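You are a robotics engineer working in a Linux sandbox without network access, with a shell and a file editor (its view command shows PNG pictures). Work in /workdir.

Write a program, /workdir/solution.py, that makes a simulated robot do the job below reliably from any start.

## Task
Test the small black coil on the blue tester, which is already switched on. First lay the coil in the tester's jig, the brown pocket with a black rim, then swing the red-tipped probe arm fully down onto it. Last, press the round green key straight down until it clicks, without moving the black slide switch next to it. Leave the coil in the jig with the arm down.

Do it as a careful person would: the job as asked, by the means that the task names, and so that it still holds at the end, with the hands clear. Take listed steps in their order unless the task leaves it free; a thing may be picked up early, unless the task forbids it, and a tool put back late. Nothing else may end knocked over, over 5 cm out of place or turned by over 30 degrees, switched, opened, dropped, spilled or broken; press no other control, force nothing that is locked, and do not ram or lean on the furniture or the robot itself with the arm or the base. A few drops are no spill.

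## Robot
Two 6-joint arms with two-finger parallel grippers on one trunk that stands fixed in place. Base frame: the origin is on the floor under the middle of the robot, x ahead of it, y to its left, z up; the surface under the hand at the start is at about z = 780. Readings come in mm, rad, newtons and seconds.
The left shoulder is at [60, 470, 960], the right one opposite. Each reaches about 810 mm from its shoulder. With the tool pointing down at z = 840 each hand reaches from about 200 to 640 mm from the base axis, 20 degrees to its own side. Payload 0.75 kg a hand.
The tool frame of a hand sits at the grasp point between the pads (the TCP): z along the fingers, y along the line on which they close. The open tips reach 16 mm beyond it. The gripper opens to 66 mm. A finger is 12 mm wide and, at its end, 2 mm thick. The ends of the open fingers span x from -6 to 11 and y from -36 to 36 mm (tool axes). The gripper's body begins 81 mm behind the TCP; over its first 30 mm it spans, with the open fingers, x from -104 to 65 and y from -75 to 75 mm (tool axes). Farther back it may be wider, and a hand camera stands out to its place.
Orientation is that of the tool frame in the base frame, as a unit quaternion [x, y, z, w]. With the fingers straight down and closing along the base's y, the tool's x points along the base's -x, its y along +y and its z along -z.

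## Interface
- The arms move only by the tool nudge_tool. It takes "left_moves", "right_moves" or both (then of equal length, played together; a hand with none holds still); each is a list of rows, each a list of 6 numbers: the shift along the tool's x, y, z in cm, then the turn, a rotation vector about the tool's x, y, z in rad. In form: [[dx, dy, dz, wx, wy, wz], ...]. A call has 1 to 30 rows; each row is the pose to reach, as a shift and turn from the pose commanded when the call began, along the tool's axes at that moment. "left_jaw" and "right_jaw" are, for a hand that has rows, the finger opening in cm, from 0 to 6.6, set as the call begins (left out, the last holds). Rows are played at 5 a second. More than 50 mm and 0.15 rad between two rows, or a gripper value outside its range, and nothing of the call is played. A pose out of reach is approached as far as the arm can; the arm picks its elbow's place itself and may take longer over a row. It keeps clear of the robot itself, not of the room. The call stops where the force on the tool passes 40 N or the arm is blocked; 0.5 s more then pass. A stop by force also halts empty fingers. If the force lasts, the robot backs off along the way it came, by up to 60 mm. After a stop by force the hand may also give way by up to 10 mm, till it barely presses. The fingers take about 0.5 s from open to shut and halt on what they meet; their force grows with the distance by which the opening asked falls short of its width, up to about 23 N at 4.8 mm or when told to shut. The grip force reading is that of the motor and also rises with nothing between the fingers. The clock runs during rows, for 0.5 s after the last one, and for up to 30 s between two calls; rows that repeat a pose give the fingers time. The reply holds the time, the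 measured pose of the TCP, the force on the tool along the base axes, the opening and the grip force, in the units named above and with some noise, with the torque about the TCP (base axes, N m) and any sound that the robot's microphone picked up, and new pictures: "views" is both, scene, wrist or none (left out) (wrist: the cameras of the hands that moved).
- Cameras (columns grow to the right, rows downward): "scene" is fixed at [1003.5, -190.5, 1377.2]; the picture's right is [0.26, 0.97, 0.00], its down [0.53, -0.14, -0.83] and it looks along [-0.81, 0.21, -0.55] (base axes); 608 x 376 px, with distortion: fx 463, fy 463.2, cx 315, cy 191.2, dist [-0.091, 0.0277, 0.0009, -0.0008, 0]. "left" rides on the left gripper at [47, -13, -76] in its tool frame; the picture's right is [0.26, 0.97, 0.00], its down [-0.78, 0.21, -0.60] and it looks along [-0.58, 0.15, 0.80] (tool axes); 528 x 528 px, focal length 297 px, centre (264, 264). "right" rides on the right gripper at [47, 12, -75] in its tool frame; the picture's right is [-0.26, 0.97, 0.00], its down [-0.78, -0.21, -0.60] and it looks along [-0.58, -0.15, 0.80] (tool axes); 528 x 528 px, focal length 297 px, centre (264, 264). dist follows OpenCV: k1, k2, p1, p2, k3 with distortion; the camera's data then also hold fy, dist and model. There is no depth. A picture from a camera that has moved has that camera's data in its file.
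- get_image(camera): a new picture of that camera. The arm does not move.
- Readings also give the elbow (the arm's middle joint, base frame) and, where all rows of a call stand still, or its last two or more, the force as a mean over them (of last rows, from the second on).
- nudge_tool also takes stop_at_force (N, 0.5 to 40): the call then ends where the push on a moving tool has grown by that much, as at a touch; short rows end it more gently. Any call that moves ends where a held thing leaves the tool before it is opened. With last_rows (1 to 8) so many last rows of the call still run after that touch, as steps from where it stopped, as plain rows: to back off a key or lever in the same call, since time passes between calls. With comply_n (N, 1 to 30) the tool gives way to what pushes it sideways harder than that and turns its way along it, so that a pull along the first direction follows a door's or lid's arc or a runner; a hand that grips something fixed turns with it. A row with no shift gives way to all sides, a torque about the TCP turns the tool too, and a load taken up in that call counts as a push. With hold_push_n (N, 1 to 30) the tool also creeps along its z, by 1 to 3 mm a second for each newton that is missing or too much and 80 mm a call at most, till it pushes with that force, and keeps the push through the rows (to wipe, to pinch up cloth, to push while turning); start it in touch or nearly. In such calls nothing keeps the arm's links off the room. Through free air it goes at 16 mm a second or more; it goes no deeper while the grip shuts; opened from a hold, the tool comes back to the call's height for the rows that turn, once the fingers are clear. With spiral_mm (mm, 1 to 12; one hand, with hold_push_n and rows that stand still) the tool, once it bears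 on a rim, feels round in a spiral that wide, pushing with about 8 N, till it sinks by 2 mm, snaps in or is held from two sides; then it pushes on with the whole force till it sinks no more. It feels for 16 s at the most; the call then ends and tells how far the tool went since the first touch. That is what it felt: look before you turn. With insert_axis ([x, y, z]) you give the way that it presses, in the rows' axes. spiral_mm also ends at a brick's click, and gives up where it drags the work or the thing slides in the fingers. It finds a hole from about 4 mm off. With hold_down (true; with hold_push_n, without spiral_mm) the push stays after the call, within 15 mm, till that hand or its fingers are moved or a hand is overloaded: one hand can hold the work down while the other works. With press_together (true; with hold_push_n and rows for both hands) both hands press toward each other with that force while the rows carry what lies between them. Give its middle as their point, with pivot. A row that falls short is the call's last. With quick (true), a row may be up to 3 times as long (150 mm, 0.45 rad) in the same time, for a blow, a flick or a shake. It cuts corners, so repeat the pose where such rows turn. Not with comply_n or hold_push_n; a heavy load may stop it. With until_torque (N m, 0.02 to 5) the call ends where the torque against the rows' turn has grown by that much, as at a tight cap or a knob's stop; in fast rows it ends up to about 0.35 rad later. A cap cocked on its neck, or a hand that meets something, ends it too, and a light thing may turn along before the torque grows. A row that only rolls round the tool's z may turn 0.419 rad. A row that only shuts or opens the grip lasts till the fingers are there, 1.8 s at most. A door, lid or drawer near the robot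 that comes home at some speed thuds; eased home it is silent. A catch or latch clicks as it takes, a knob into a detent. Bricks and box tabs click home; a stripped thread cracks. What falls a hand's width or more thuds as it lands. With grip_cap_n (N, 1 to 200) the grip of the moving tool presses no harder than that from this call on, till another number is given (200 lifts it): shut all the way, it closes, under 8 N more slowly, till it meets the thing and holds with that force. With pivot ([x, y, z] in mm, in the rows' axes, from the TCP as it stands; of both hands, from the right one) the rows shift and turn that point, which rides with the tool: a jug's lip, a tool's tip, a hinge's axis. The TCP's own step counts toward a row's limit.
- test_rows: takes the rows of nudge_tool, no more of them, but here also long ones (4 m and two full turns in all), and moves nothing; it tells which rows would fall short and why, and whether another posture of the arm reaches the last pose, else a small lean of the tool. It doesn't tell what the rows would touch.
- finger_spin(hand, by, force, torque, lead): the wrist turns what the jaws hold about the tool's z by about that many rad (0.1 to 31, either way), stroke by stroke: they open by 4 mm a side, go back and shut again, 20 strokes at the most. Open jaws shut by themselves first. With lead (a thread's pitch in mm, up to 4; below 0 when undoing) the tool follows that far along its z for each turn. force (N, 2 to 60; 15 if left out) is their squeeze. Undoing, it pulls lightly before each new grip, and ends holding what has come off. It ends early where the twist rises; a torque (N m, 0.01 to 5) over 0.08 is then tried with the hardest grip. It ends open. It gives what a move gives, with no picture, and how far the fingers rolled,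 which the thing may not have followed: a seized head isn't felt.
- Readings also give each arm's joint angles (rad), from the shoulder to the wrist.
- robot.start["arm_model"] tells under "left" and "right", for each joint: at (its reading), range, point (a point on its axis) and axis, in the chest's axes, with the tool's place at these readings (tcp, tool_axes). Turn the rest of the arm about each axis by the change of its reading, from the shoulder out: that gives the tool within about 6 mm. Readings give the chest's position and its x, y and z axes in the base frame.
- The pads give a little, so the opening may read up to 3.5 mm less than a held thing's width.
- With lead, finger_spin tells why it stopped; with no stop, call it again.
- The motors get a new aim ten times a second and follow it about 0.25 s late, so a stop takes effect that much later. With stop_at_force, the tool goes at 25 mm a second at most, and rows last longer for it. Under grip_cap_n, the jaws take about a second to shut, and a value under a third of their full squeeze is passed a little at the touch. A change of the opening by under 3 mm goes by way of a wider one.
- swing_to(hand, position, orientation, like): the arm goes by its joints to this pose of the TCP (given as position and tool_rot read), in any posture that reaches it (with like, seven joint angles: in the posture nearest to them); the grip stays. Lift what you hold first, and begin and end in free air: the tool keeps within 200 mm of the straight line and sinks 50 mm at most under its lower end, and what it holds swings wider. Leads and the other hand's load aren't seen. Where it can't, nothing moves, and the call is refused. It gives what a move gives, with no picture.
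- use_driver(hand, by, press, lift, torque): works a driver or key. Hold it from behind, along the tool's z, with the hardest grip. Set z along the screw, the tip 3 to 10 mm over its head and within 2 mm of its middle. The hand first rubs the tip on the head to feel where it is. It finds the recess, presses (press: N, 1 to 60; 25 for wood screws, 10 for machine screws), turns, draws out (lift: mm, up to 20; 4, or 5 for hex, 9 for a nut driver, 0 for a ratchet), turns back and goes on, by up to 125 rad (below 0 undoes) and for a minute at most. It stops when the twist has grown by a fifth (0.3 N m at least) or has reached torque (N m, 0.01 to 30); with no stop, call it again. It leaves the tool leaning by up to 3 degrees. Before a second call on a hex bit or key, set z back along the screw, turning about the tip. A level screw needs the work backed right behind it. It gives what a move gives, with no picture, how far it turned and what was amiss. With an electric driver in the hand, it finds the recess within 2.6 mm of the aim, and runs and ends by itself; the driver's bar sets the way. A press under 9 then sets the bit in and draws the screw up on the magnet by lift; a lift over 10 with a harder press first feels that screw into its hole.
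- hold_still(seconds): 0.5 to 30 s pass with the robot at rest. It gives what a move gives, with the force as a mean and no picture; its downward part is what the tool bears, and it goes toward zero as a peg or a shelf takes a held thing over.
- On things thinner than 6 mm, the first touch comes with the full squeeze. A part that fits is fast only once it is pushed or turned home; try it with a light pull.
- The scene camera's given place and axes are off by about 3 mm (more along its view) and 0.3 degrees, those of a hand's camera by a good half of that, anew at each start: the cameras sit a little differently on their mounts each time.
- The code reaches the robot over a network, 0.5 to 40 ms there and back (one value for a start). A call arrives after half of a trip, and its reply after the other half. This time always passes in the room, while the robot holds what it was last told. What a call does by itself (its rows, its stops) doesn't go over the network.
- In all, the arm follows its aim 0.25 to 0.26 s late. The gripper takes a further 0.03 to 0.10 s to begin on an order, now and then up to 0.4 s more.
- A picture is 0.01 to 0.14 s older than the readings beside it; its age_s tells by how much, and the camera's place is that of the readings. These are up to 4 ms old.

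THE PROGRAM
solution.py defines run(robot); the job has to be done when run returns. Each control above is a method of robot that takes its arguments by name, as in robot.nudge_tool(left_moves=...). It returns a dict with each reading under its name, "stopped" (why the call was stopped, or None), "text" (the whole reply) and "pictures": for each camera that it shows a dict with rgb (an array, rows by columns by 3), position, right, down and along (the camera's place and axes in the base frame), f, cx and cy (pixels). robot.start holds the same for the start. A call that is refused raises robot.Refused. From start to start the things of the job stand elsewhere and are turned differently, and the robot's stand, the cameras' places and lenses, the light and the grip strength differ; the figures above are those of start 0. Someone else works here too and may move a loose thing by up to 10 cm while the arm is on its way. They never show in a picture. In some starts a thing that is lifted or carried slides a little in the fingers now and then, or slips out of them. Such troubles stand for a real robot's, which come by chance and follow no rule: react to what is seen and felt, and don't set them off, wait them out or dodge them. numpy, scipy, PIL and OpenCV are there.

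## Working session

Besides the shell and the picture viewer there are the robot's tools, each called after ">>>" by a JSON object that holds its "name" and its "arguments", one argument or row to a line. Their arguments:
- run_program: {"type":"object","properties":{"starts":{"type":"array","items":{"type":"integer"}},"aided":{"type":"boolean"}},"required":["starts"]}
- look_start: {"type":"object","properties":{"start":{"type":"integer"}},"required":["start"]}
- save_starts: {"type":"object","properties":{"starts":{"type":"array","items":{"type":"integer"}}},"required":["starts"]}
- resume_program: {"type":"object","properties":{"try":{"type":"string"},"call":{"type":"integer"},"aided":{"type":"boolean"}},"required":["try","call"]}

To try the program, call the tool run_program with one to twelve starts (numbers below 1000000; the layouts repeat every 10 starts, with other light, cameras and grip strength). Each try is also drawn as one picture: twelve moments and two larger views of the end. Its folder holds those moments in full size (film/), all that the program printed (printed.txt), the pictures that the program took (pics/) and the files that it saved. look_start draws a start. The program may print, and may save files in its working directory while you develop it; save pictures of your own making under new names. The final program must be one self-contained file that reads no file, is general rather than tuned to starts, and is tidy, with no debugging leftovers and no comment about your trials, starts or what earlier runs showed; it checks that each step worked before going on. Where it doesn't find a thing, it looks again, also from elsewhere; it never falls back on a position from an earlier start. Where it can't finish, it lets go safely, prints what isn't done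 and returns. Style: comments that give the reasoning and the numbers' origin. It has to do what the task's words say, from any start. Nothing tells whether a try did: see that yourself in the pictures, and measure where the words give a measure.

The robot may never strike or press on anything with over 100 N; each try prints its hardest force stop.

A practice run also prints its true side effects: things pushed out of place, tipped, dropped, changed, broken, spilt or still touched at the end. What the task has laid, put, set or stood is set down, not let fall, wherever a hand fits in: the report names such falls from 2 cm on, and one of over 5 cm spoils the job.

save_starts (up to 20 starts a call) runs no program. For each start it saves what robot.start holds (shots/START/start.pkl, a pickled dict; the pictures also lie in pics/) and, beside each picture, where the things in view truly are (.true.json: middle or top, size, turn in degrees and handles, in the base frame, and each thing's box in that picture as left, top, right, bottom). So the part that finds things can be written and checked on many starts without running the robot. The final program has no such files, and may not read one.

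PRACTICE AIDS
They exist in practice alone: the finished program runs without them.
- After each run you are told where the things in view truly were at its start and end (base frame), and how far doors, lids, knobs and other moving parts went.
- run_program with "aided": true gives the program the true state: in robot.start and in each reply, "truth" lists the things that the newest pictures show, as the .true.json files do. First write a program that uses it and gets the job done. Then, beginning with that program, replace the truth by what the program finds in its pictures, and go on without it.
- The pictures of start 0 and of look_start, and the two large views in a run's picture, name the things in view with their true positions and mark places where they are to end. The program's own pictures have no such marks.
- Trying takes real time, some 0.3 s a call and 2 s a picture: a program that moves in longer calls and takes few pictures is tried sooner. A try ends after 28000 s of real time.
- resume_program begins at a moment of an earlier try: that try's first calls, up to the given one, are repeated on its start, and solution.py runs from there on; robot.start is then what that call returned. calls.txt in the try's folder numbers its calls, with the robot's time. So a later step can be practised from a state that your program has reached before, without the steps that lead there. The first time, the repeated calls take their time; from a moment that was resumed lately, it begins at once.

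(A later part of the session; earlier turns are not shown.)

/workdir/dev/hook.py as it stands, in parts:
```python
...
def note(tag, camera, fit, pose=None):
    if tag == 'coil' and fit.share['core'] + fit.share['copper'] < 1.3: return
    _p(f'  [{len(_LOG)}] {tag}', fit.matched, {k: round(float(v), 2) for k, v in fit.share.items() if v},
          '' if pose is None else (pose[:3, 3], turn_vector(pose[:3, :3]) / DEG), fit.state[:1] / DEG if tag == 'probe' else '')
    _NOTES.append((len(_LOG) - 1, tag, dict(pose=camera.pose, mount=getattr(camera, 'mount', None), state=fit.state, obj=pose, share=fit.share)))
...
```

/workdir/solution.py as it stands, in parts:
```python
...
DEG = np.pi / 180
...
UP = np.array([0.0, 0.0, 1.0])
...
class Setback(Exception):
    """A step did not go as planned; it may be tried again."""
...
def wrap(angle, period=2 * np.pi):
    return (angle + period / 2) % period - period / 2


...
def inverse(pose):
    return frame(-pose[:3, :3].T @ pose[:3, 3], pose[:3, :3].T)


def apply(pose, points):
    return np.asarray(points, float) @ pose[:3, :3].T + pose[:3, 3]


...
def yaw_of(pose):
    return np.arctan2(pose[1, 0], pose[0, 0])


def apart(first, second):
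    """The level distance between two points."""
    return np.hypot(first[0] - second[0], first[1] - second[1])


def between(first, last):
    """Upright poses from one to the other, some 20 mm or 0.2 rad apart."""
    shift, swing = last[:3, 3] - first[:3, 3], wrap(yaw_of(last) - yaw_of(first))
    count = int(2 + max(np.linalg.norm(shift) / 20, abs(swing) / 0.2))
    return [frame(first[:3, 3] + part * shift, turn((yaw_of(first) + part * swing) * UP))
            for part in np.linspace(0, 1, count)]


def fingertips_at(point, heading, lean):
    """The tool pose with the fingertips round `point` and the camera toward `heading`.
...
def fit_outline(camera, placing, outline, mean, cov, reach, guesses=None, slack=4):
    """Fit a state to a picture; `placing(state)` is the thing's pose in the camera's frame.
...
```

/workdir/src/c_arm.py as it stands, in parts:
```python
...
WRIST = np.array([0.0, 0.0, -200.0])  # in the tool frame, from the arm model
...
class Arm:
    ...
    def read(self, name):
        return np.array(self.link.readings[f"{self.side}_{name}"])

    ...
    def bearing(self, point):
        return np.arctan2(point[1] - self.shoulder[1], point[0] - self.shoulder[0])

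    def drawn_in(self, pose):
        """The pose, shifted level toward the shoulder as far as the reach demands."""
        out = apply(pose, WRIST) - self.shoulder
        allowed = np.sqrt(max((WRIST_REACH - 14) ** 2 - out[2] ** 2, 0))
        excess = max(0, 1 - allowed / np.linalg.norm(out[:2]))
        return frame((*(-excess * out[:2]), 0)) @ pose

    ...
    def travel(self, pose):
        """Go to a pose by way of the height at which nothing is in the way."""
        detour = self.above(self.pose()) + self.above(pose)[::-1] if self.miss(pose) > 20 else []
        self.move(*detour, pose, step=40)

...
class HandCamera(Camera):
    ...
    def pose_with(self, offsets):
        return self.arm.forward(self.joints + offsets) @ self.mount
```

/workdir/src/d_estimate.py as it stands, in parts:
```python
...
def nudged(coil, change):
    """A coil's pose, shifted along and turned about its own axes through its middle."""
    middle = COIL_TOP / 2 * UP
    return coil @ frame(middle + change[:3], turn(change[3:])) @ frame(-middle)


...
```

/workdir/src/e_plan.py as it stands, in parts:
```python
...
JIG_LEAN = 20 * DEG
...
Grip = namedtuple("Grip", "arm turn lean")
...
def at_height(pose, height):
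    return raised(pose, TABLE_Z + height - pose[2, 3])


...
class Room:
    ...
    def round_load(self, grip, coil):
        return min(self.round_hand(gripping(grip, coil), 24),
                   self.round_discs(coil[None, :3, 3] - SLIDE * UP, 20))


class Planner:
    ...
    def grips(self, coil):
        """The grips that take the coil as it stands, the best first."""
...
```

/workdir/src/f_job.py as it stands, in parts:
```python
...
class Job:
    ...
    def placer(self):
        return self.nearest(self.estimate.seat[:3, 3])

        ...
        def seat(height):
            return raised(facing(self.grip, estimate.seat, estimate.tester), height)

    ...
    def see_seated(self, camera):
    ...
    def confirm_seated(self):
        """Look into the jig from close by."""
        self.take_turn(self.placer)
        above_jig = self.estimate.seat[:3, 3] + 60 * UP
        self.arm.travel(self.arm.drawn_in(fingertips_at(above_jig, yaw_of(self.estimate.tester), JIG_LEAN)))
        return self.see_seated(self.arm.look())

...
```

```bash
cd /workdir && cat src/c_arm.py src/d_estimate.py
```

```text
# ----------------------------------------------------------------------------- arms

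JOINTS = [0, 1, 3, 4, 5, 6]  # the third of the seven readings is no joint on these arms
# Measured by moving to and fro: each joint's stiffness (N m/rad), and the torque that
# the readings show while it creeps forward or backward against its friction (N m).
# Uncorrected, that friction leaves the tool up to 20 mm off in height.
STIFFNESS = np.array([150.0, 145.0, 190.0, 80.0, 75.0, 15.0])
FRICTION_FORWARD = np.array([-0.3, -1.85, -1.55, -0.09, -0.31, -0.03])
FRICTION_BACKWARD = np.array([0.3, 3.3, 2.0, 0.09, 0.31, 0.03])
WRIST = np.array([0.0, 0.0, -200.0])  # in the tool frame, from the arm model
# The links span 606 mm. Nearer to that, friction alone reads as the 40 N of a force stop.
WRIST_REACH = 589.0
# Heights for the fingertips: over the open cartons, and over the tallest thing, a bottle.
CLEAR_Z, TRAVEL_Z = TABLE_Z + 120, TABLE_Z + 240


class Link:
    """Passes calls to the robot; keeps the newest readings and all that was heard."""

    def __init__(self, robot):
        self.robot = robot
        self.readings = dict(robot.start)
        self.heard = ""

    def call(self, control, **arguments):
        reply = getattr(self.robot, control)(**arguments)
        self.readings.update(reply)
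        self.heard += str(reply.get("heard", ""))
        return reply

    def picture(self, camera):
        return self.call("get_image", camera=camera)["pictures"][camera]


class Arm:
    """One arm, moved in true poses: those of its joint readings plus `offsets`."""

    def __init__(self, link, side, offsets):
        self.link, self.side, self.offsets = link, side, offsets
        start = link.robot.start
        model = start["arm_model"][side]
        chest = frame(start["chest position"], np.transpose(start["chest axes"]))
        self.rest = np.array(model["at"])[JOINTS]
        self.limits = np.array(model["range"])[JOINTS]
        self.points = apply(chest, model["point"])[JOINTS]
        self.axes = unit(np.array(model["axis"])[JOINTS] @ chest[:3, :3].T)
        self.tool = chest @ frame(model["tcp"], turn(turn_vector(np.transpose(model["tool_axes"]))))
        self.shoulder = self.points[1]
        self.mount_error = None  # of the hand camera's place, in the tool frame
        self.told_to_shut = False
        # Rows count from the commanded pose, which no reading tells. It is kept track of,
        # and corrected by how the last few moves landed, which also takes up the sag.
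        self.commanded, self.landings = self.joints(), 0

    def read(self, name):
        return np.array(self.link.readings[f"{self.side}_{name}"])

    @property
    def opening(self):
        return float(self.read("gripper_width"))

    @property
    def squeezing(self):
        """Whether the fingers press on something; nothing here is thinner than 10 mm."""
        return self.told_to_shut and self.opening > 10

    def chain(self, joints):
        """The tool's pose at these joint angles, and the joints' axes and points."""
        motion, axes, points = np.eye(4), [], []
        for axis, point, angle in zip(self.axes, self.points, joints - self.rest):
            axes.append(motion[:3, :3] @ axis)
            points.append(apply(motion, point))
            rotation = turn(axis * angle)
            motion = motion @ frame(point - rotation @ point, rotation)
        return motion @ self.tool, np.array(axes), np.array(points)

    def forward(self, joints):
        return self.chain(joints)[0]

    def jacobian(self, joints, point=(0, 0, 0)):
        """How a point of the tool shifts and turns with each joint."""
        pose, axes, points = self.chain(joints)
        return np.vstack([np.cross(axes, apply(pose, point) - points).T, axes.T])

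    def joints_for(self, pose, seed):
        joints = np.array(seed, float)
        for _ in range(40):
            now = self.forward(joints)
            error = np.append(pose[:3, 3] - now[:3, 3], turn_vector(pose[:3, :3] @ now[:3, :3].T))
            change = np.linalg.lstsq(self.jacobian(joints), error, rcond=None)[0]
            if np.abs(change).max() < 1e-5:
                return joints
            joints += change * min(1, 0.3 / np.abs(change).max())
        return None

    def joints(self):
        """The joint readings, refined by the tool's pose, which is given more finely."""
        pose = frame(self.read("position"), Rotation.from_quat(self.read("tool_rot")).as_matrix())
        rough = self.read("joint angles")[JOINTS]
        fine = self.joints_for(pose, rough)
        return rough if fine is None else fine

    def pose(self):
        return self.forward(self.joints() + self.offsets)

    def posture(self, pose, spare=15.0):
        """The joint angles that reach a pose with the elbow up, or None.

        A plan leaves `spare` mm of reach, and as many 1/75 rad at the joints' stops,
        for the corrections that the pictures will bring.
        """
        wrist = apply(pose, WRIST)
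        if not 220 + spare < np.linalg.norm(wrist - self.shoulder) < WRIST_REACH - spare:
            return None
        seed = self.rest.copy()
        seed[0] += self.axes[0, 2] * wrap(self.bearing(wrist) - self.bearing(apply(self.tool, WRIST)))
        twist = self.forward(seed)[:3, :3].T @ pose[:3, :3]
        seed[5] += np.arctan2(twist[1, 0], twist[0, 0]) * np.sign(self.axes[5] @ self.tool[:3, 2])
        joints = self.joints_for(pose, seed)
        if joints is None:
            return None
        joints[5] = wrap(joints[5])
        margin = min(np.min(joints - self.limits[:, 0]), np.min(self.limits[:, 1] - joints))
        return joints if margin > spare / 75 else None

    def bearing(self, point):
        return np.arctan2(point[1] - self.shoulder[1], point[0] - self.shoulder[0])

    def drawn_in(self, pose):
        """The pose, shifted level toward the shoulder as far as the reach demands."""
        out = apply(pose, WRIST) - self.shoulder
        allowed = np.sqrt(max((WRIST_REACH - 14) ** 2 - out[2] ** 2, 0))
        excess = max(0, 1 - allowed / np.linalg.norm(out[:2]))
        return frame((*(-excess * out[:2]), 0)) @ pose

    def path(self, poses, step):
        """True joint angles along straight lines through the poses, `step` mm apart."""
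        path = [self.joints() + self.offsets]
        for pose in poses:
            first, last = path[-1], self.posture(pose, spare=0)
            if last is None:
                raise Setback(f"the {self.side} hand does not reach its goal")
            start = self.forward(first)[:3, 3]
            count = int(1 + max(np.linalg.norm(pose[:3, 3] - start) / step,
                                np.abs(last - first).max() / 0.12))
            for part in np.arange(1, count + 1) / count:
                # Blending the joints turns the wrist the way round that its stops allow.
                blend = first + part * (last - first)
                on_line = frame(start + part * (pose[:3, 3] - start), self.forward(blend)[:3, :3])
                joints = self.joints_for(on_line if part == 1 else self.drawn_in(on_line), blend)
                path.append(blend if joints is None else joints)

    def command(self, joints, change):
        """What to command so that the joints, moving by `change`, come to rest as given."""
        friction = np.where(change > 0, FRICTION_FORWARD, FRICTION_BACKWARD)
        # A joint that is to stay put is held in the middle of its dead band.
        friction = np.where(np.abs(change) < 3e-4, (FRICTION_FORWARD + FRICTION_BACKWARD) / 2,
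                            friction)
        return joints - friction / STIFFNESS

    def play(self, commands, **options):
        """Send commanded joint angles as rows of poses."""
        rows = [self.forward(self.commanded)]
        for joints in commands:
            before = rows[-1]
            shift = inverse(before) @ self.forward(joints)
            rotation = turn_vector(shift[:3, :3])
            # A row may be 50 mm and 0.15 rad long.
            count = int(1 + max(np.linalg.norm(shift[:3, 3]) / 47, np.linalg.norm(rotation) / 0.14))
            rows += [before @ frame(shift[:3, 3] * k / count, turn(rotation * k / count))
                     for k in range(1, count + 1)]
        try:
            for first in range(0, len(rows) - 1, 20):  # 20 rows turn by less than half a turn
                shifts = [inverse(rows[first]) @ row for row in rows[first + 1:first + 21]]
                options[f"{self.side}_moves"] = [
                    np.append(shift[:3, 3] / 10, turn_vector(shift[:3, :3])).tolist()
                    for shift in shifts]
                stopped = self.link.call("nudge_tool", **options)["stopped"]
                if stopped:
                    raise Setback(f"the {self.side} arm was stopped: {stopped}")
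        except (Setback, self.link.robot.Refused):
            # The torques tell roughly where the command now lies; the readings put the
            # friction's force at the wrist.
            joints = self.joints()
            load = np.append(self.read("ft_force") / 1000, self.read("torque"))
            self.commanded = joints - self.jacobian(joints, WRIST).T @ load / STIFFNESS
            self.landings = 0
            raise
        self.commanded = commands[-1]

    def move(self, *poses, step=30.0, in_contact=False):
        """Go through the poses, `step` mm a row."""
        path = self.path(poses, step) - self.offsets
        self.play([self.command(*row) for row in zip(path[1:], np.diff(path, axis=0))])
        if not in_contact:
            self.landings = min(self.landings + 1, 3)
            self.commanded = self.commanded + (self.joints() - path[-1]) / self.landings

    def miss(self, pose):
        """How far the worse of the two fingertips is from where `pose` would put it."""
        tips = FINGERTIP + np.outer((-0.5, 0.5), (0, self.opening, 0))
        return np.linalg.norm(apply(pose, tips) - apply(self.pose(), tips), axis=1).max()

    def settle(self, pose):
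        """Move to within 3 mm of a pose; each call lands some 1.5 mm off along each axis."""
        for _ in range(5):
            miss = self.miss(pose)
            if miss > 3:
                # A small step would stick in the friction, so it is taken with a run-up.
                self.move(*([pose @ frame((0, 0, -10))] if miss < 8 else []), pose, step=8)

    def above(self, pose):
        """The poses by which the hand leaves a place upward."""
        z = apply(pose, FINGERTIP)[2]
        return [self.drawn_in(raised(pose, level - z)) for level in (CLEAR_Z, TRAVEL_Z)
                if level > z + 10]

    def travel(self, pose):
        """Go to a pose by way of the height at which nothing is in the way."""
        detour = self.above(self.pose()) + self.above(pose)[::-1] if self.miss(pose) > 20 else []
        self.move(*detour, pose, step=40)

    def overview(self, point):
        """A high pose from which the camera sees a point, leaning out as far as need be."""
        bearing = self.bearing(point)
        for lean in np.arange(0, 31, 10) * DEG:
            # The fingers hide what lies beyond their tips; 6 degrees ahead is in the clear.
            back = (TRAVEL_Z - point[2]) * np.tan(lean + 6 * DEG)
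            tips = (point[0] - back * np.cos(bearing), point[1] - back * np.sin(bearing), TRAVEL_Z)
            pose = fingertips_at(tips, bearing + np.pi, -lean)
            if self.posture(pose) is not None:
                break
        return self.drawn_in(pose)

    def park(self):
        """Wait high on the arm's own side, out of the other's way and the cameras' view."""
        tips = (300, 0.8 * self.shoulder[1], TRAVEL_Z)
        pose = fingertips_at(tips, self.bearing(tips) + np.pi, 0)
        if self.miss(pose) > 40:
            self.travel(pose)

    def grip(self, opening, cap=200.0):
        """Set the fingers, pressing with `cap` N at most, and wait for them."""
        self.told_to_shut = opening == 0
        # They may start 0.5 s late and take a second under a cap.
        self.play([self.command(self.joints(), np.zeros(6))] * 6, grip_cap_n=cap,
                  **{f"{self.side}_jaw": opening / 10})

    def look(self):
        picture = self.link.picture(self.side)
        if self.mount_error is None:
            self.check_mount(Camera(picture))
        return HandCamera(self, picture)

    def check_mount(self, camera):
        """Find where the camera truly sits by the fingers' edges; it is some 2 mm off."""
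        mount = inverse(self.forward(self.joints())) @ camera.pose
        fit = fit_outline(camera, lambda error: inverse(frame(error) @ mount),
                          lambda _: finger_outline(self.opening), np.zeros(3), np.eye(3) * 4, 5)
        self.mount_error = fit.state if fit.share["black"] > 0.6 else np.zeros(3)


class HandCamera(Camera):
    """A hand camera's picture, put at the arm's true pose and with the fingers masked."""

    def __init__(self, arm, picture):
        super().__init__(picture)
        self.arm, self.joints = arm, arm.joints()
        self.mount = frame(arm.mount_error) @ inverse(arm.forward(self.joints)) @ self.pose
        self.pose = self.pose_with(arm.offsets)
        for side in (-1, 1):
            self.hide(apply(inverse(self.mount), on_finger(FINGER_HULL, side, arm.opening)), 3)

    def pose_with(self, offsets):
        return self.arm.forward(self.joints + offsets) @ self.mount


# ----------------------------------------------------------------- where things are

# The state that the pictures refine: both arms' joint offsets, then the tester's x, y
# and yaw. The offsets are of a few degrees, and vary a little with the posture.
SLOTS = {"left": slice(0, 6), "right": slice(6, 12), "tester": slice(12, 15)}
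OFFSET_SPREAD = np.array([1.0, 1.0, 1.5, 2.0, 3.0, 2.5]) * DEG
OFFSET_DRIFT = np.array([0.1, 0.1, 0.15, 0.3, 0.3, 0.3]) * DEG
ANY_YAW = np.arange(12) * 15 * DEG  # both ends of the coil look alike


def nudged(coil, change):
    """A coil's pose, shifted along and turned about its own axes through its middle."""
    middle = COIL_TOP / 2 * UP
    return coil @ frame(middle + change[:3], turn(change[3:])) @ frame(-middle)


def on_tester(coil):
    return coil[2, 3] > TABLE_Z + CASE_TOP / 2


def shows_coil(fit, kinds=("core", "copper", "black")):
    """The coil meets over 80 % of these edges on average, and other dark things 70 % at most."""
    return np.mean([fit.share[kind] for kind in kinds]) > 0.77


class Estimate:
    """What the pictures have told so far about the arms' offsets and the tester."""

    def __init__(self):
        self.state = np.zeros(15)
        self.cov = np.diag([*OFFSET_SPREAD, *OFFSET_SPREAD, 1, 1, 1]) ** 2
        self.tester_known = False
        self.calibrated = set()  # the arms whose cameras have seen the tester
        self.dice = np.random.default_rng(0)

    @property
    def tester(self):
        return lying(*self.state[SLOTS["tester"]])

    @property
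    def seat(self):
        """The coil's pose in the jig."""
        return self.tester @ lying(*SEAT[:2], np.pi / 2, SEAT[2])

    def off_seat(self, coil):
        """How far a coil is from the seat, along the jig and across it."""
        return np.abs(apply(inverse(self.seat), coil[:3, 3])[:2])

    def find_tester(self, camera, spread):
        """Search a picture for the tester, trusting the camera's pose to `spread` mm."""
        place = spot_tester(camera)
        if place is not None:
            fit = fit_outline(camera, lambda s: inverse(camera.pose) @ lying(*s), tester_outline,
                              place, np.diag([10, 10, 0.1]) ** 2, 8)
            slots = SLOTS["tester"]
            self.state[slots] = fit.state
            self.cov[slots], self.cov[:, slots] = 0, 0
            self.cov[slots, slots] = np.diag([spread, spread, spread / 6 * DEG]) ** 2
            self.tester_known, self.calibrated = True, set()

    def drifted(self, arm):
        cov, slots = self.cov.copy(), SLOTS[arm.side]
        cov[slots, slots] += np.diag(OFFSET_DRIFT ** 2)
        return cov

    def adopt(self, fit, camera):
        self.state[:], self.cov = fit.state[:15], fit.cov[:15, :15]
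        camera.pose = camera.pose_with(camera.arm.offsets)

    def see_tester(self, camera):
        """Refine the estimate by a hand's picture of the tester."""
        slots, tester, cov = SLOTS[camera.arm.side], SLOTS["tester"], self.drifted(camera.arm)
        # If the estimate is too far off to start from, starts are drawn from around it.
        for count, widening in ((0, 0), (20, 1), (40, 1.5), (40, 3)):
            scatter = self.dice.multivariate_normal(np.zeros(15), cov, count)
            fit = fit_outline(
                camera, lambda s: inverse(camera.pose_with(s[slots])) @ lying(*s[tester]),
                tester_outline, self.state, cov, 14,
                [self.state, *(self.state + widening * scatter)], slack=11)
            note('tester', camera, fit)
            # A true fit meets all sides of the two bright rectangles; a false one misses one.
            if fit.matched > 45 and min(fit.share["panel"], fit.share["display"]) > 0.85:
                self.adopt(fit, camera)
                self.calibrated.add(camera.arm)
                return
        self.tester_known = False
        raise Setback("the tester is not to be seen where it was")

    def see_coil(self, camera, near, reach, yaws=(-15 * DEG, 0, 15 * DEG)):
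        """The pose of the coil, standing within `reach` mm of `near`, or None."""
        slots, near = SLOTS[camera.arm.side], lying(*near[:2, 3], yaw_of(near), near[2, 3])
        cov = np.pad(self.drifted(camera.arm), (0, 6))
        # On the tester it may rest on the jig's rim, 3 mm high; on the table it is level.
        give = 1.5 if on_tester(near) else 0.4
        cov[15:, 15:] = np.diag([reach, reach, give, 2 * give * DEG, 2 * give * DEG, 1]) ** 2
        mean = np.append(self.state, np.zeros(6))
        fit = fit_outline(camera, lambda s: inverse(camera.pose_with(s[slots])) @ nudged(near, s[15:]),
                          coil_outline, mean, cov, reach, [np.append(mean[:-1], yaw) for yaw in yaws])
        coil = nudged(near, fit.state[15:])
        note('coil', camera, fit, coil)
        if on_tester(near):  # the block's black does not stand out against it
            found = (shows_coil(fit, ("core", "copper"))
                     and within(apply(inverse(self.tester), coil[:3, 3]), CASE))
        else:
            found = shows_coil(fit)
        if not found:
            return None
        self.adopt(fit, camera)
        return coil

    def find_coil(self, camera):
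        """Search a hand's picture for the coil, on the tester and on the table."""
        tiles = apply(self.tester, grid((-40, 40, -67.5, 67.5), 45, JIG_FLOOR).reshape(-1, 3))
        places = [(point, 25) for point in tiles] + [(p, 15) for p in spot_dark_blocks(camera)[:4]]
        for point, reach in places:
            if camera.sample(camera.project(point[None, None]))[1].all():
                coil = self.see_coil(camera, frame(point), reach, ANY_YAW)
                if coil is not None:
                    return coil
        return None

    def see_probe(self, camera):
        """The probe arm's angle, to about a degree, or None if its red tip does not show."""
        fit = fit_outline(
            camera, lambda s: inverse(camera.pose) @ self.tester @ probe_pose(s[0]) @ frame(s[1:]),
            red_tip_outline, np.array([PROBE_UP / 2, 0, 0, 0]), np.diag([2, 0.5, 1, 0.5]) ** 2, 5,
            [np.array([angle, 0, 0, 0]) for angle in np.linspace(0, PROBE_UP, 22)])
        note('probe', camera, fit)
        found = fit.share["red"] > 0.75 and fit.matched > 15
        return np.clip(fit.state[0], 0, PROBE_UP) if found else None


def see_held(camera, held):
    """Measure how the coil sits in the fingers, given how it last did, and mask it."""
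    across = np.abs(held[1, :3])  # the pads fix it along this axis, and leave it to turn about it
    spread = np.append(4 - 3 * across, (2 + 3 * across) * DEG)
    fit = fit_outline(camera, lambda s: inverse(camera.mount) @ nudged(held, s), coil_outline,
                      np.zeros(6), np.diag(spread) ** 2, 9)
    note('held', camera, fit, nudged(held, fit.state))
    if shows_coil(fit):
        held = nudged(held, fit.state)
    camera.hide(apply(inverse(camera.mount) @ held, COIL_BODY), 4)
    return held
```

```bash
cd /workdir && cat src/e_plan.py
```

```text
# ------------------------------------------------------------------------- planning

MAP_STEP = 5.0
MAP = grid(WORKSPACE, MAP_STEP, TABLE_Z)
# The robot's own platform ends at x = 160, 40 mm over the table; it keeps 20 mm off that.
PLATFORM_X, PLATFORM_TOP = 180.0, 60.0

GRIP_OPENING = 40.0  # 8 mm a side round the block
# Upright, the hand's body would meet the raised probe arm. With the camera toward the
# hinge and this lean it clears it by 30 mm, and the camera looks down into the jig.
JIG_LEAN = 20 * DEG
# The coil is carried as low as the way allows, so that it would not fall far: over the
# bare table, over the tester's controls, or over the cartons. It may slide down by SLIDE.
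CARRY_HEIGHTS, SLIDE = (22.0, 68.0, 125.0), 10.0
# In the tester's frame: the table before the jig, 33 mm from the coil to the case, and
# the middle of the bare strip before the tester, which the case hides from the scene camera.
THRESHOLD, FORECOURT = (-105.0, 45.0, 0.0), (-120.0, -20.0, 0.0)

# The hand closes on the coil's sides for a `turn` of 0 or 180 degrees from the coil's
# axis to the hand's heading, and on its ends for 90 or 270.
Grip = namedtuple("Grip", "arm turn lean")
# The coil is carried `height` over the table to `goal`; from there into the jig, if so said.
Plan = namedtuple("Plan", "grip height goal into_jig")


def gripping(grip, coil):
    # Low on the block, since it may slide; on its ends, 6 mm over the strip's rivets.
    height = 5.5 + 3.5 * abs(np.sin(grip.turn))
    return fingertips_at(coil[:3, 3] + height * UP, yaw_of(coil) + grip.turn, grip.lean)


def facing(grip, pose, tester):
    """The coil at this place, turned so that the hand's camera is toward the hinge."""
    return frame(pose[:3, 3], turn((yaw_of(tester) - grip.turn) * UP))


def at_height(pose, height):
    return raised(pose, TABLE_Z + height - pose[2, 3])


def distances(cells):
    """For each cell of the map, the distance to the nearest of these."""
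    return MAP_STEP * cv2.distanceTransform(np.uint8(~cells), cv2.DIST_L2, 5)


def wider_than(cells, width):
    square = np.ones((round(width / MAP_STEP),) * 2)
    return cv2.morphologyEx(np.uint8(cells), cv2.MORPH_OPEN, square) > 0


def cell_of(points):
    cells = np.round((points - MAP[0, 0])[..., :2] / MAP_STEP)
    return tuple(np.clip(cells, 0, np.array(MAP.shape[:2]) - 1).astype(int).T)


class Room:
    """What stands on the table, to judge how much room a pose leaves the hand."""

    def __init__(self, cameras, tester, coil):
        at_coil = np.linalg.norm(MAP[..., :2] - coil[:2, 3], axis=-1) < 28

        def filled(height):
            # A point is free if any picture shows bare table through it. A white label
            # is too small to count as table.
            return ~np.any([wider_than(looks_bare(camera, MAP + height * UP) | at_coil, 25)
                            for camera in cameras], axis=0)

        clutter = wider_than(filled(0), 15)  # a speck of dirt is no thing
        tall = wider_than(clutter & filled(30), 20)
        # Toward the robot the table ends in a low, straight lip, with nothing beyond.
        rows = (~clutter).mean(axis=1)
        off = (rows < 0.3 * rows.max()) & (np.arange(len(rows)) < rows.argmax())
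        edge = MAP[np.flatnonzero(off).max(initial=0), 0, 0]
        local = apply(inverse(tester), MAP)
        self.footing = distances(clutter | (MAP[..., 0] <= edge) | within(local, CASE))
        elsewhere = (MAP[..., 0] > edge + 15) & ~within(local, CASE, 12)
        self.layers = [(height, distances(cells)) for height, cells in (
            (10, MAP[..., 0] <= edge),
            (PLATFORM_TOP, MAP[..., 0] <= PLATFORM_X),
            (30, clutter & elsewhere),
            (97, tall & elsewhere),  # taken to be as high as the open cartons
            (CASE_TOP - 2, within(local, CASE)),
            (50, within(local, (-35, -12, -68, -5))),  # the key and the slide switch
            (80, within(local, (28, 52, 33, 57))),  # the hinge
            (175, within(local, (40, 72, 34, 56))))]  # the raised probe arm

    def round_discs(self, centres, radii):
        """The least level gap from these discs to whatever comes within 5 mm of their height."""
        cells = cell_of(centres)
        return min(np.where(centres[:, 2] < TABLE_Z + height + 5, gaps[cells] - radii, 99).min()
                   for height, gaps in self.layers)

    def round_hand(self, tool, opening):
        # Discs (tool x, y, z, radius) that cover fingers, rail, camera and motor housing.
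        discs = np.array([(x, side * (opening / 2 + y), z, radius) for side in (-1, 1)
                          for x, y, z, radius in ((3, 1, 16, 5), (0, 8, -14, 12), (0, 15, -45, 22))]
                         + [(0, y, -81, 25) for y in (-55, 0, 55)]
                         + [(47, 0, -66, 25), (-50, 0, -81, 22), (-82, 0, -81, 22)])
        return self.round_discs(apply(tool, discs[:, :3]), discs[:, 3])

    def round_load(self, grip, coil):
        return min(self.round_hand(gripping(grip, coil), 24),
                   self.round_discs(coil[None, :3, 3] - SLIDE * UP, 20))


class Planner:
    """Chooses how to take the coil, and where to carry it."""

    def __init__(self, room, tester, arms, placer):
        self.room, self.tester, self.arms, self.placer = room, tester, arms, placer

    def gap(self, grip, coil, spare=15.0):
        """The room round the open hand at the coil; none if the arm does not get there."""
        tool = gripping(grip, coil)
        if grip.arm.posture(raised(tool, 25), spare) is None:
            return -np.inf
        return self.room.round_hand(tool, GRIP_OPENING)

    def height(self, grip, coil, goal):
        """The lowest clear carrying height, or None if the wrist's stop is in the way."""
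        ends = [grip.arm.posture(grip.arm.drawn_in(gripping(grip, pose))) for pose in (coil, goal)]
        if ends[0] is None or ends[1] is None or abs(ends[1][5] - ends[0][5]) > np.pi:
            return None
        for height in CARRY_HEIGHTS:
            gaps = [self.room.round_load(grip, at_height(pose, height)) for pose in between(coil, goal)]
            # A tight start need only not get tighter.
            if min(gaps) >= min(8, gaps[0] - 2) and gaps[-1] > 0:
                return height
        return None

    def insertion(self, coil, least_gap, spare):
        """A plan by which the hand at the jig takes the coil straight there, or None."""
        grips = [Grip(self.placer, turn_, JIG_LEAN) for turn_ in (90 * DEG, 270 * DEG)]
        for grip in sorted(grips, key=lambda g: abs(wrap(yaw_of(coil) + g.turn - yaw_of(self.tester)))):
            if self.gap(grip, coil, spare) > least_gap:
                start = coil if on_tester(coil) else self.tester @ frame(THRESHOLD)
                goal = facing(grip, start, self.tester)
                height = CARRY_HEIGHTS[1] if on_tester(coil) else self.height(grip, coil, goal)
                if height is not None:
                    return Plan(grip, height, goal, True)
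        return None

    def grips(self, coil):
        """The grips that take the coil as it stands, the best first."""
        options = []
        for arm, quarter, lean in product(self.arms, range(4), (0, 20 * DEG)):
            grip = Grip(arm, quarter * np.pi / 2, lean)
            gap = self.gap(grip, coil)
            if gap > -15:  # the discs are some 5 mm fatter than the hand, and so is the clutter
                # 25 mm of room are plenty; then upright, mid-range and on the sides is best.
                roll = arm.posture(raised(gripping(grip, coil), 25))[5]
                options.append((min(gap, 25) - 20 * lean - abs(roll) - 2 * (quarter % 2), grip))
        return [grip for _, grip in sorted(options, key=lambda option: -option[0])]

    def handovers(self, grip, coil):
        """Plans to set the coil down where the hand at the jig takes it with ease."""
        threshold = apply(self.tester, THRESHOLD)
        points = MAP[::4, ::4][self.room.footing[::4, ::4] > 40]
        points = [point for point in points if apart(point, threshold) < 250]
        # Near the straight way, and rather near its start, where the giver has reach to spare.
        for point in sorted(points, key=lambda p: 1.1 * apart(p, coil[:3, 3]) + apart(p, threshold)):
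            # The taker's heading is best between the tester's and its own bearing.
            heading = yaw_of(self.tester) + 0.3 * wrap(self.placer.bearing(point) - yaw_of(self.tester))
            yaw = yaw_of(coil) + wrap(heading + np.pi / 2 - yaw_of(coil), np.pi)
            for swing in (0, 25 * DEG, -25 * DEG, np.pi):
                goal = lying(*point[:2], yaw + swing)
                taken = self.gap(grip, goal, 25) > 15 and self.insertion(goal, 18, 35)
                height = self.height(grip, coil, goal) if taken else None
                if height is not None:
                    yield height + taken.height, Plan(grip, height, goal, False)
                    break

    def plan(self, coil):
        plan = self.insertion(coil, 0 if on_tester(coil) else 6, 15)
        if plan is not None:
            return plan
        for grip in self.grips(coil):
            options = list(islice(self.handovers(grip, coil), 15))
            if options:
                return min(options, key=lambda option: option[0])[1]
        raise Setback("no hand has the room and the reach to move the coil")
```

```bash
cd /workdir && cat src/f_job.py
```

```text
# -------------------------------------------------------------------------- the job

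# Views that together cover all that the hands reach.
SURVEY = [np.array([x, y, TABLE_Z]) for x, y in (
    (330, -200), (300, 0), (330, 200), (520, 300), (520, 0), (520, -300), (280, -400), (280, 400))]
# The jig leaves the coil 3.5 mm a side along it and 4.5 across, which a picture tells to
# 0.6 mm. The fingers open only on a coil within half of that.
IN_JIG, CENTRED = np.array([4.1, 5.1]), np.array([1.8, 2.5])
RELEASE_OPENING = 34.0  # keeps the fingertips inside the jig's rim
ROUNDS = 16  # the job takes five without setbacks


class Job:
    def __init__(self, robot):
        self.link, self.estimate = Link(robot), Estimate()
        self.arms = [Arm(self.link, side, self.estimate.state[SLOTS[side]])
                     for side in ("left", "right")]
        self.arm = None  # the one that has the table to itself
        self.grip = self.held = None  # how it holds the coil, and the coil's pose in the hand
        self.trail = []  # the coil's poses since it was taken up
        self.last_seen = []
        self.seated = self.probe_down = self.pressed = False

    def to_do(self):
        """The steps that are not done, in their order."""
        steps = ((self.seated, self.lay_coil, "the coil is not in the jig"),
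                 (self.probe_down, self.lower_probe, "the probe arm is not down on the coil"),
                 (self.pressed, self.press_key, "the green key is not pressed"))
        return [(step, lack) for done, step, lack in steps if not done]

    # ---- taking turns and looking

    def nearest(self, point):
        return min(self.arms, key=lambda arm: apart(arm.shoulder, point))

    @property
    def placer(self):
        return self.nearest(self.estimate.seat[:3, 3])

    def look_over(self, arm, point):
        """Give an arm the table, and take a picture of a point from high up."""
        if self.arm is not arm:
            for other in self.arms:
                if other is not arm:
                    other.park()
            self.arm = arm
        if arm.opening < FULL_OPENING - 5:
            arm.grip(FULL_OPENING)
        arm.travel(arm.overview(point))
        return arm.look()

    def look_over_tester(self, arm):
        """This picture calibrates the arm, so it comes before all else that the arm does."""
        camera = self.look_over(arm, apply(self.estimate.tester, CASE_TOP * UP))
        self.estimate.see_tester(camera)
        return camera

    def take_turn(self, arm):
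        if arm is not self.arm or arm not in self.estimate.calibrated:
            self.look_over_tester(arm)

    def find_tester(self):
        self.estimate.find_tester(Camera(self.link.picture("scene")), spread=6)
        for point in SURVEY:
            if self.estimate.tester_known:
                return
            self.estimate.find_tester(self.look_over(self.nearest(point), point), spread=20)
        if not self.estimate.tester_known:
            raise Setback("the tester is nowhere to be seen")

    def find_coil(self):
        """Look at likely places, then all over the table. Gives the coil and the pictures."""
        views, ready = [Camera(self.link.picture("scene"))], None
        likely = [point for point in spot_dark_blocks(views[0])
                  if not within(apply(inverse(self.estimate.tester), point), CASE)][:3]
        for point in self.last_seen + likely + SURVEY:
            # A leaning hand reaches 620 mm from its shoulder; the one at the jig goes first.
            arm = self.placer if apart(point, self.placer.shoulder) < 620 else self.nearest(point)
            if arm is not ready:
                views.append(self.look_over_tester(arm))
                ready, angle = arm, self.estimate.see_probe(views[-1])
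                if angle is not None and angle < PROBE_UP - 15 * DEG:
                    self.swing_probe(PROBE_UP)
                    raise Setback("the probe arm was in the way and had to be raised")
                views.append(self.look_over(arm, apply(self.estimate.tester, FORECOURT)))
            views.append(self.look_over(arm, point))
            coil = self.estimate.find_coil(views[-1])
            if coil is not None:
                self.last_seen = [coil[:3, 3]]
                return coil, views
        raise Setback("the coil is nowhere to be seen")

    # ---- handling the coil

    def pick(self, grip, coil):
        """Take the coil, looking again at each stage of the way down."""
        arm, planned = grip.arm, coil
        self.take_turn(arm)
        arm.grip(GRIP_OPENING)
        arm.travel(arm.drawn_in(raised(gripping(grip, coil), 70)))
        for height in (25, 0, 0):
            camera = arm.look()
            if on_tester(coil):
                self.estimate.see_tester(camera)
            coil = self.estimate.see_coil(camera, coil, 20)
            if (coil is None or apart(coil[:3, 3], planned[:3, 3]) > 20
                    or abs(wrap(yaw_of(coil) - yaw_of(planned))) > 25 * DEG):
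                raise Setback("the coil is no longer where it was")
            arm.settle(raised(gripping(grip, coil), height))
        arm.grip(0)
        if arm.opening > 30:  # the tips are so low that they have met the strip's ends
            arm.grip(GRIP_OPENING + 4)
            arm.move(*[raised(gripping(grip, coil), height) for height in (12, 2)], step=4)
            arm.grip(0)
        if not 18 < arm.opening < 26:  # the block is 23 to 24 mm wide, and the pads give
            raise Setback(f"the fingers shut to {arm.opening:.0f} mm, which is not the coil")
        self.grip, self.held, self.trail = grip, inverse(arm.pose()) @ coil, [coil]
        self.held[1, 3] = 0  # the pads have centred it

    def holding_at(self, coil):
        """The tool's pose that puts the coil's underside there, however it has slid."""
        tool = gripping(self.grip, coil)
        return frame(coil[:3, 3] - (tool @ self.held)[:3, 3]) @ tool

    def check_hold(self):
        """Feel and see whether the coil is still held, and how. Gives the picture."""
        camera = self.arm.look()
        if not self.arm.squeezing:
            raise Setback("the coil has slipped out of the fingers")
        self.held = see_held(camera, self.held)
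        return camera

    def carry(self, *goals):
        way = [pose for first, last in zip([self.trail[-1], *goals], goals)
               for pose in between(first, last)[1:]]
        self.arm.move(*[self.arm.drawn_in(self.holding_at(pose)) for pose in way])
        self.trail += way
        return self.check_hold()

    def set_down(self, coil):
        # 6 mm too far makes sure of the touch; the soft joints turn that into some 5 N.
        self.arm.move(self.holding_at(raised(coil, -6)), step=4, in_contact=True)

    def release(self):
        self.held = None
        self.arm.grip(np.clip(self.arm.opening + 8, RELEASE_OPENING, FULL_OPENING))
        self.arm.move(self.arm.drawn_in(raised(self.arm.pose(), 45)), step=12)

    def let_go(self):
        """Free the hand, taking the coil back if it is still held, and raise it clear."""
        arm = self.arm
        if arm is None:
            return
        if self.held is not None and not arm.squeezing:  # it fell about here
            self.last_seen = [at_height(arm.pose() @ self.held, 0)[:3, 3]]
        elif self.held is not None and self.trail:
            way, self.trail = self.trail, []
            arm.move(*[arm.drawn_in(self.holding_at(pose)) for pose in way[:0:-1]],
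                     self.holding_at(raised(way[0], 12)))
            self.set_down(way[0])
        self.held = None
        if arm.squeezing:
            self.release()
        way = arm.above(arm.pose())
        if way:
            arm.move(*way)

    # ---- step 1

    def lay_coil(self):
        """Carry the coil into the jig, or to where the hand at the jig can take it."""
        coil, views = self.find_coil()
        if on_tester(coil) and self.confirm_seated():
            return
        tester = self.estimate.tester
        plan = Planner(Room(views, tester, coil), tester, self.arms, self.placer).plan(coil)
        note_plan(plan)
        self.pick(plan.grip, coil)
        self.carry(at_height(self.trail[0], plan.height))
        taken = self.held
        self.carry(at_height(plan.goal, plan.height))
        if plan.into_jig:
            # More than half of the block's height out of the pads is too weak a hold.
            if np.linalg.norm(self.held[:3, 3] - taken[:3, 3]) > 6:
                raise Setback("the coil has slid in the fingers")
            self.insert()
        else:
            self.arm.move(self.holding_at(raised(plan.goal, 12)))
            self.set_down(plan.goal)
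            self.release()
            self.last_seen = [plan.goal[:3, 3]]

    def insert(self):
        """Lift the coil over the case and lower it into the jig, aiming by the pictures."""
        arm, estimate = self.arm, self.estimate

        def seat(height):
            return raised(facing(self.grip, estimate.seat, estimate.tester), height)

        camera = self.carry(at_height(self.trail[-1], CARRY_HEIGHTS[1]), seat(26))
        estimate.see_tester(camera)
        for _ in range(6):
            arm.move(self.holding_at(seat(10)), step=6)
            estimate.see_tester(self.check_hold())
            self.set_down(seat(0))
            estimate.see_tester(self.check_hold())
            note_off(apply(inverse(estimate.seat), (arm.pose() @ self.held)[:3, 3]))
            if all(estimate.off_seat(arm.pose() @ self.held) < CENTRED):
                self.release()
                self.last_seen = [estimate.seat[:3, 3]]
                self.see_seated(arm.look())
                return
        raise Setback("the coil does not go into the middle of the jig")

    def see_seated(self, camera):
        self.estimate.see_tester(camera)
        coil = self.estimate.see_coil(camera, self.estimate.seat, 8)
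        # With an end or a side on the rim, it would lean by 5 degrees or more.
        self.seated = (coil is not None and all(self.estimate.off_seat(coil) < IN_JIG)
                       and coil[2, 2] > np.cos(3 * DEG)
                       and abs(wrap(yaw_of(coil) - yaw_of(self.estimate.seat))) < 30 * DEG)
        return self.seated

    def confirm_seated(self):
        """Look into the jig from close by."""
        self.take_turn(self.placer)
        above_jig = self.estimate.seat[:3, 3] + 60 * UP
        self.arm.travel(self.arm.drawn_in(fingertips_at(above_jig, yaw_of(self.estimate.tester), JIG_LEAN)))
        return self.see_seated(self.arm.look())

    # ---- step 2

    def pinching(self, angle, back=0.0):
        """The tool's pose with the pads on the red tip's sides, or `back` mm short of that."""
        # The hand leans back from the raised arm, and stands up as that comes down, so
        # that its body stays clear of the arm. The pads reach 4 mm past the tip's middle.
        tester, lean = self.estimate.tester, 5 * DEG + 45 * DEG * angle / PROBE_UP
        middle = apply(tester @ probe_pose(angle), np.mean(RED_TIP, axis=1))
        return fingertips_at(middle, yaw_of(tester), lean) @ frame((0, 0, 4 - back))

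    def probe_angle(self, camera):
        self.estimate.see_tester(camera)
        angle = self.estimate.see_probe(camera)
        if angle is None:
            raise Setback("the probe arm's red tip is not to be seen")
        return angle

    def approach_probe(self):
        """Wait outside the probe arm's arc, where all of it shows between the fingers."""
        self.take_turn(self.placer)
        self.arm.grip(GRIP_OPENING)
        for guess in (PROBE_UP, PROBE_UP / 2, 0):
            self.arm.travel(self.arm.drawn_in(self.pinching(guess, 70)))
            camera = self.arm.look()
            self.estimate.see_tester(camera)
            angle = self.estimate.see_probe(camera)
            if angle is not None:
                return angle, camera
        raise Setback("the probe arm's red tip is nowhere to be seen")

    def swing_probe(self, goal):
        """Lead the probe arm by its tip to one of its ends; tells whether it stays there."""
        angle, camera = self.approach_probe()
        if goal == 0 and angle > 60 * DEG and not (self.see_seated(camera) or self.confirm_seated()):
            raise Setback("the coil is no longer in the jig")
        arm = self.arm
        if arm.miss(self.pinching(angle, 70)) > 20:
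            arm.travel(arm.drawn_in(self.pinching(angle, 70)))
        arm.settle(self.pinching(angle, 30))
        angle = self.probe_angle(arm.look())
        arm.settle(self.pinching(angle))
        arm.grip(0, cap=6)  # lightly, so that the tip can turn between the pads
        if not 14 < arm.opening < 21:  # the tip is 18 mm wide
            raise Setback(f"the fingers shut to {arm.opening:.0f} mm, which is not the red tip")
        # In rows of 5 degrees, easing home over the last 20. The tip shifts by up to 3
        # degrees as it turns between the pads, so the hand goes twice that beyond.
        onward, short = np.sign(goal - angle), [abs(goal - angle) / DEG]
        while short[-1] > -6:
            short.append(short[-1] - np.clip(short[-1] / 4 - 1, 0.5, 5))
        arm.move(*[self.pinching(goal - onward * degrees * DEG) for degrees in short[1:]],
                 in_contact=True)
        self.release()
        # On a coil that is 3 mm too high it would stop 3 degrees short.
        return abs(self.probe_angle(arm.look()) - goal) < 3 * DEG

    def lower_probe(self):
        self.probe_down = self.swing_probe(0.0)
        if not self.probe_down:
            raise Setback("the probe arm is not fully down")

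    # ---- step 3

    def press_key(self):
        """Press the key straight down with the shut fingertips, at 5 mm/s, till it clicks."""
        # Flat fingertips make the key chatter, so the hand leans and presses with their
        # rear corner. That lies 4 mm behind their middle, and the key's crown 2 mm over
        # its rim.
        def over(height, lean):
            tester = self.estimate.tester
            point = apply(tester, KEY + (4, 0, 2 + 5 * np.sin(lean) + height))
            return fingertips_at(point, yaw_of(tester), lean)

        arms = sorted(self.arms, key=lambda arm: arm is not self.arm)
        options = [(arm, lean) for lean in (20 * DEG, 30 * DEG, 12 * DEG) for arm in arms
                   if arm.posture(over(15, lean)) is not None]
        if not options:
            raise Setback("no hand reaches the key")
        arm, lean = options[0]
        self.take_turn(arm)
        arm.grip(GRIP_OPENING)
        arm.travel(arm.drawn_in(over(45, lean)))
        self.estimate.see_tester(arm.look())
        arm.settle(over(15, lean))
        self.estimate.see_tester(arm.look())
        arm.grip(0)
        self.link.heard = ""
        try:
            arm.settle(over(5, lean))
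            # The key travels 4 mm against some 3 N, and the soft joints give 1 mm for
            # each 1.2 N. So a stroke of 9 mm should take it home; if not, it goes deeper.
            for depth in (9, 13, 17):
                if "click" not in self.link.heard:
                    arm.move(over(-depth, lean), step=1, in_contact=True)
        finally:
            self.pressed = "click" in self.link.heard
        arm.move(over(15, lean), step=6)
        if not self.pressed:
            raise Setback("the key did not click")


def run(robot):
    job = Job(robot)
    for rounds_left in range(ROUNDS, -1, -1):
        try:
            job.let_go()
            if not job.to_do() or rounds_left == 0:
                for arm in job.arms:
                    arm.park()
                break
            if not job.estimate.tester_known:
                job.find_tester()
            job.to_do()[0][0]()
        except (Setback, robot.Refused) as why:
            print(f"Setback: {why}.")
    for _, lack in job.to_do():
        print(f"Not done: {lack}.")
```

```bash
cd /workdir && awk 'length > 100 {print FILENAME": "FNR": "length}' src/*.py; echo; cat dev/hook.py; echo; cat dev/sum.py; echo; cat dev/drop.py; python3 -m pyflakes --version; python3 -m pycodestyle --version
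```

```text
src/c_arm.py: 116: 102
src/d_estimate.py: 97: 103
src/d_estimate.py: 98: 102
src/e_plan.py: 125: 104
src/e_plan.py: 134: 104
src/e_plan.py: 161: 101
src/e_plan.py: 163: 104
src/f_job.py: 228: 108
src/f_job.py: 264: 101



# ---- development hook
import pickle, traceback, builtins
np.set_printoptions(precision=2, suppress=True, linewidth=170)
_LOG, _NOTES, _TXT = [], [], []
def _p(*a): _TXT.append(' '.join(str(x) for x in a))
def print(*a): _p('>>', *a)
def note(tag, camera, fit, pose=None):
    if tag == 'coil' and fit.share['core'] + fit.share['copper'] < 1.3: return
    _p(f'  [{len(_LOG)}] {tag}', fit.matched, {k: round(float(v), 2) for k, v in fit.share.items() if v},
          '' if pose is None else (pose[:3, 3], turn_vector(pose[:3, :3]) / DEG), fit.state[:1] / DEG if tag == 'probe' else '')
    _NOTES.append((len(_LOG) - 1, tag, dict(pose=camera.pose, mount=getattr(camera, 'mount', None), state=fit.state, obj=pose, share=fit.share)))
def note_plan(p): _p('  PLAN', p.grip.arm.side, round(p.grip.turn / DEG), round(p.grip.lean / DEG), 'h', p.height, 'goal', p.goal[:3, 3], round(yaw_of(p.goal) / DEG), p.into_jig)
def note_off(o): _p('  OFF', o)
_call = Link.call
def _logged(self, control, **a):
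    r = _call(self, control, **a); _LOG.append((control, a, r))
    extra = [l for l in r['text'].split('\n') if not l.startswith(('t:', 'left', 'right', 'chest'))] if control != 'get_image' else []
    if extra or r['stopped']: _p(f'  [{len(_LOG)}] !!', r['stopped'], extra)
    return r
Link.call = _logged
_move = Arm.move
def _mv(self, *poses, **k):
    try: return _move(self, *poses, **k)
    finally: _p(f'  [{len(_LOG)}] t={self.link.readings["t"]} {self.side} to', apply(poses[-1], FINGERTIP).round(0), 'miss', (apply(self.pose(), FINGERTIP) - apply(poses[-1], FINGERTIP)).round(1), 'F', self.read('ft_force'), 'w', self.opening)
Arm.move = _mv
_run = run
def run(robot):
    try: _run(robot)
    except Exception: _p(traceback.format_exc()); builtins.print('EXC', traceback.format_exc()[-300:])
    finally:
        pickle.dump(dict(start=robot.start, log=_LOG, notes=_NOTES), open('log.pkl', 'wb'))
        open('log.txt', 'w').write('\n'.join(_TXT) + '\n')

import sys,glob,re
for p in sorted(glob.glob(f'/workdir/runs/{sys.argv[1]}*/log.txt')):
    L=open(p).read().split('\n'); print('==',p.split('/')[-2])
    out=[]
    for l in L:
        if 'stops so far' in l and 'heard' not in l and 'stopped' not in l: continue
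        if re.search(r'>>|!!|PLAN|OFF|Error',l): out.append(re.sub(r' +',' ',l.strip())[:110])
        m=re.search(r"tester (\d+) \{'panel': ([\d.]+), 'display': ([\d.]+)",l)
        if ' tester ' in l and '>>' not in l and (not m or min(float(m[2]),float(m[3]))<.92): out.append(re.sub(r' +',' ',l.strip())[:60])
    print('   '+' | '.join(out))
    H=[re.search(r'array\(\[([^\]]*)\]',l)[1].split(',') for l in L if '] held ' in l]
    print('   held',' '.join('(%.1f %.1f)'%(float(h[0]),float(h[2])) for h in H))


_carry, _dropped = Job.carry, []
def _drop_carry(self, *goals):
    if len(goals) == 2 and not _dropped:
        _dropped.append(1)
        rng = np.random.default_rng(int(abs(self.link.robot.start['pictures']['scene']['position'][0]) * 1000))
        way = [pose for first, last in zip([self.trail[-1], *goals], goals) for pose in between(first, last)[1:]]
        k = int(rng.integers(1, len(way))); arm = self.arm
        arm.move(*[arm.drawn_in(self.holding_at(p)) for p in way[:k]])
        path = arm.path([self.holding_at(p) for p in way[k:k + 2]], 30) - arm.offsets
        try: arm.play([arm.command(*row) for row in zip(path[1:], np.diff(path, axis=0))], **{arm.side + '_jaw': 2.8})
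        except Setback: pass
        arm.move(raised(arm.pose(), 25)); arm.grip(0)
        r = self.link.call('get_image', camera=arm.side)
        _p('>> DROP', k, len(way), apply(inverse(self.estimate.tester), way[k - 1][:3, 3]).round(), [{k: v for k, v in t.items() if k != 'box'} for t in r.get('truth', []) if 'pulser' in t['name']])
        raise Setback('dropped')
    return _carry(self, *goals)
Job.carry = _drop_carry
python3.13: No module named pyflakes
python3.13: No module named pycodestyle
```

```bash
cd /workdir && cp -r src src_bak_2230 && python3 - <<'EOF'
import re
def sub(path, old, new):
    s = open(path).read()
    assert s.count(old) == 1, (path, old, s.count(old))
    open(path, 'w').write(s.replace(old, new))

sub('src/c_arm.py', """        seed[0] += self.axes[0, 2] * wrap(self.bearing(wrist) - self.bearing(apply(self.tool, WRIST)))
""", """        swing = wrap(self.bearing(wrist) - self.bearing(apply(self.tool, WRIST)))
        seed[0] += self.axes[0, 2] * swing
""")
sub('src/d_estimate.py', """        fit = fit_outline(camera, lambda s: inverse(camera.pose_with(s[slots])) @ nudged(near, s[15:]),
                          coil_outline, mean, cov, reach, [np.append(mean[:-1], yaw) for yaw in yaws])
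""", """        fit = fit_outline(
            camera, lambda s: inverse(camera.pose_with(s[slots])) @ nudged(near, s[15:]),
            coil_outline, mean, cov, reach, [np.append(mean[:-1], yaw) for yaw in yaws])
""")
sub('src/e_plan.py', """            gaps = [self.room.round_load(grip, at_height(pose, height)) for pose in between(coil, goal)]
""", """            gaps = [self.room.round_load(grip, at_height(pose, height))
                    for pose in between(coil, goal)]
""")
sub('src/e_plan.py', """        grips = [Grip(self.placer, turn_, JIG_LEAN) for turn_ in (90 * DEG, 270 * DEG)]
        for grip in sorted(grips, key=lambda g: abs(wrap(yaw_of(coil) + g.turn - yaw_of(self.tester)))):
""", """        grips = [Grip(self.placer, degrees * DEG, JIG_LEAN) for degrees in (90, 270)]
        grips.sort(key=lambda grip: abs(wrap(yaw_of(coil) + grip.turn - yaw_of(self.tester))))
        for grip in grips:
""")
sub('src/e_plan.py', """        for point in sorted(points, key=lambda p: 1.1 * apart(p, coil[:3, 3]) + apart(p, threshold)):
            # The taker's heading is best between the tester's and its own bearing.
            heading = yaw_of(self.tester) + 0.3 * wrap(self.placer.bearing(point) - yaw_of(self.tester))
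""", """        points.sort(key=lambda point: 1.1 * apart(point, coil[:3, 3]) + apart(point, threshold))
        for point in points:
            # The taker's heading is best between the tester's and its own bearing.
            heading = yaw_of(self.tester)
            heading += 0.3 * wrap(self.placer.bearing(point) - heading)
""")
sub('src/f_job.py', """        above_jig = self.estimate.seat[:3, 3] + 60 * UP
        self.arm.travel(self.arm.drawn_in(fingertips_at(above_jig, yaw_of(self.estimate.tester), JIG_LEAN)))
""", """        tips, heading = self.estimate.seat[:3, 3] + 60 * UP, yaw_of(self.estimate.tester)
        self.arm.travel(self.arm.drawn_in(fingertips_at(tips, heading, JIG_LEAN)))
""")
sub('src/f_job.py', """        if goal == 0 and angle > 60 * DEG and not (self.see_seated(camera) or self.confirm_seated()):
            raise Setback("the coil is no longer in the jig")
""", """        over_coil = goal == 0 and angle > 60 * DEG  # any lower, the probe arm hides the coil
        if over_coil and not (self.see_seated(camera) or self.confirm_seated()):
            raise Setback("the coil is no longer in the jig")
""")
EOF
cat > build.sh <<'EOF'
#!/bin/bash
cd /workdir
if [ "$1" = dev ]; then cat src/[a-z]_*.py dev/hook.py > solution.py
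else cat src/[a-z]_*.py | grep -Ev '^\s*note(_[a-z]+)?\(' > solution.py; fi
python3 -c "import ast;ast.parse(open('solution.py').read())"
EOF
./build.sh; grep -n "note" solution.py; awk 'length > 100 {print FILENAME": "FNR": "length}' solution.py; wc solution.py; tail -c 200 solution.py | xxd | tail -2
```

```text
 1447  8488 68084 solution.pybash: xxd: command not found
```

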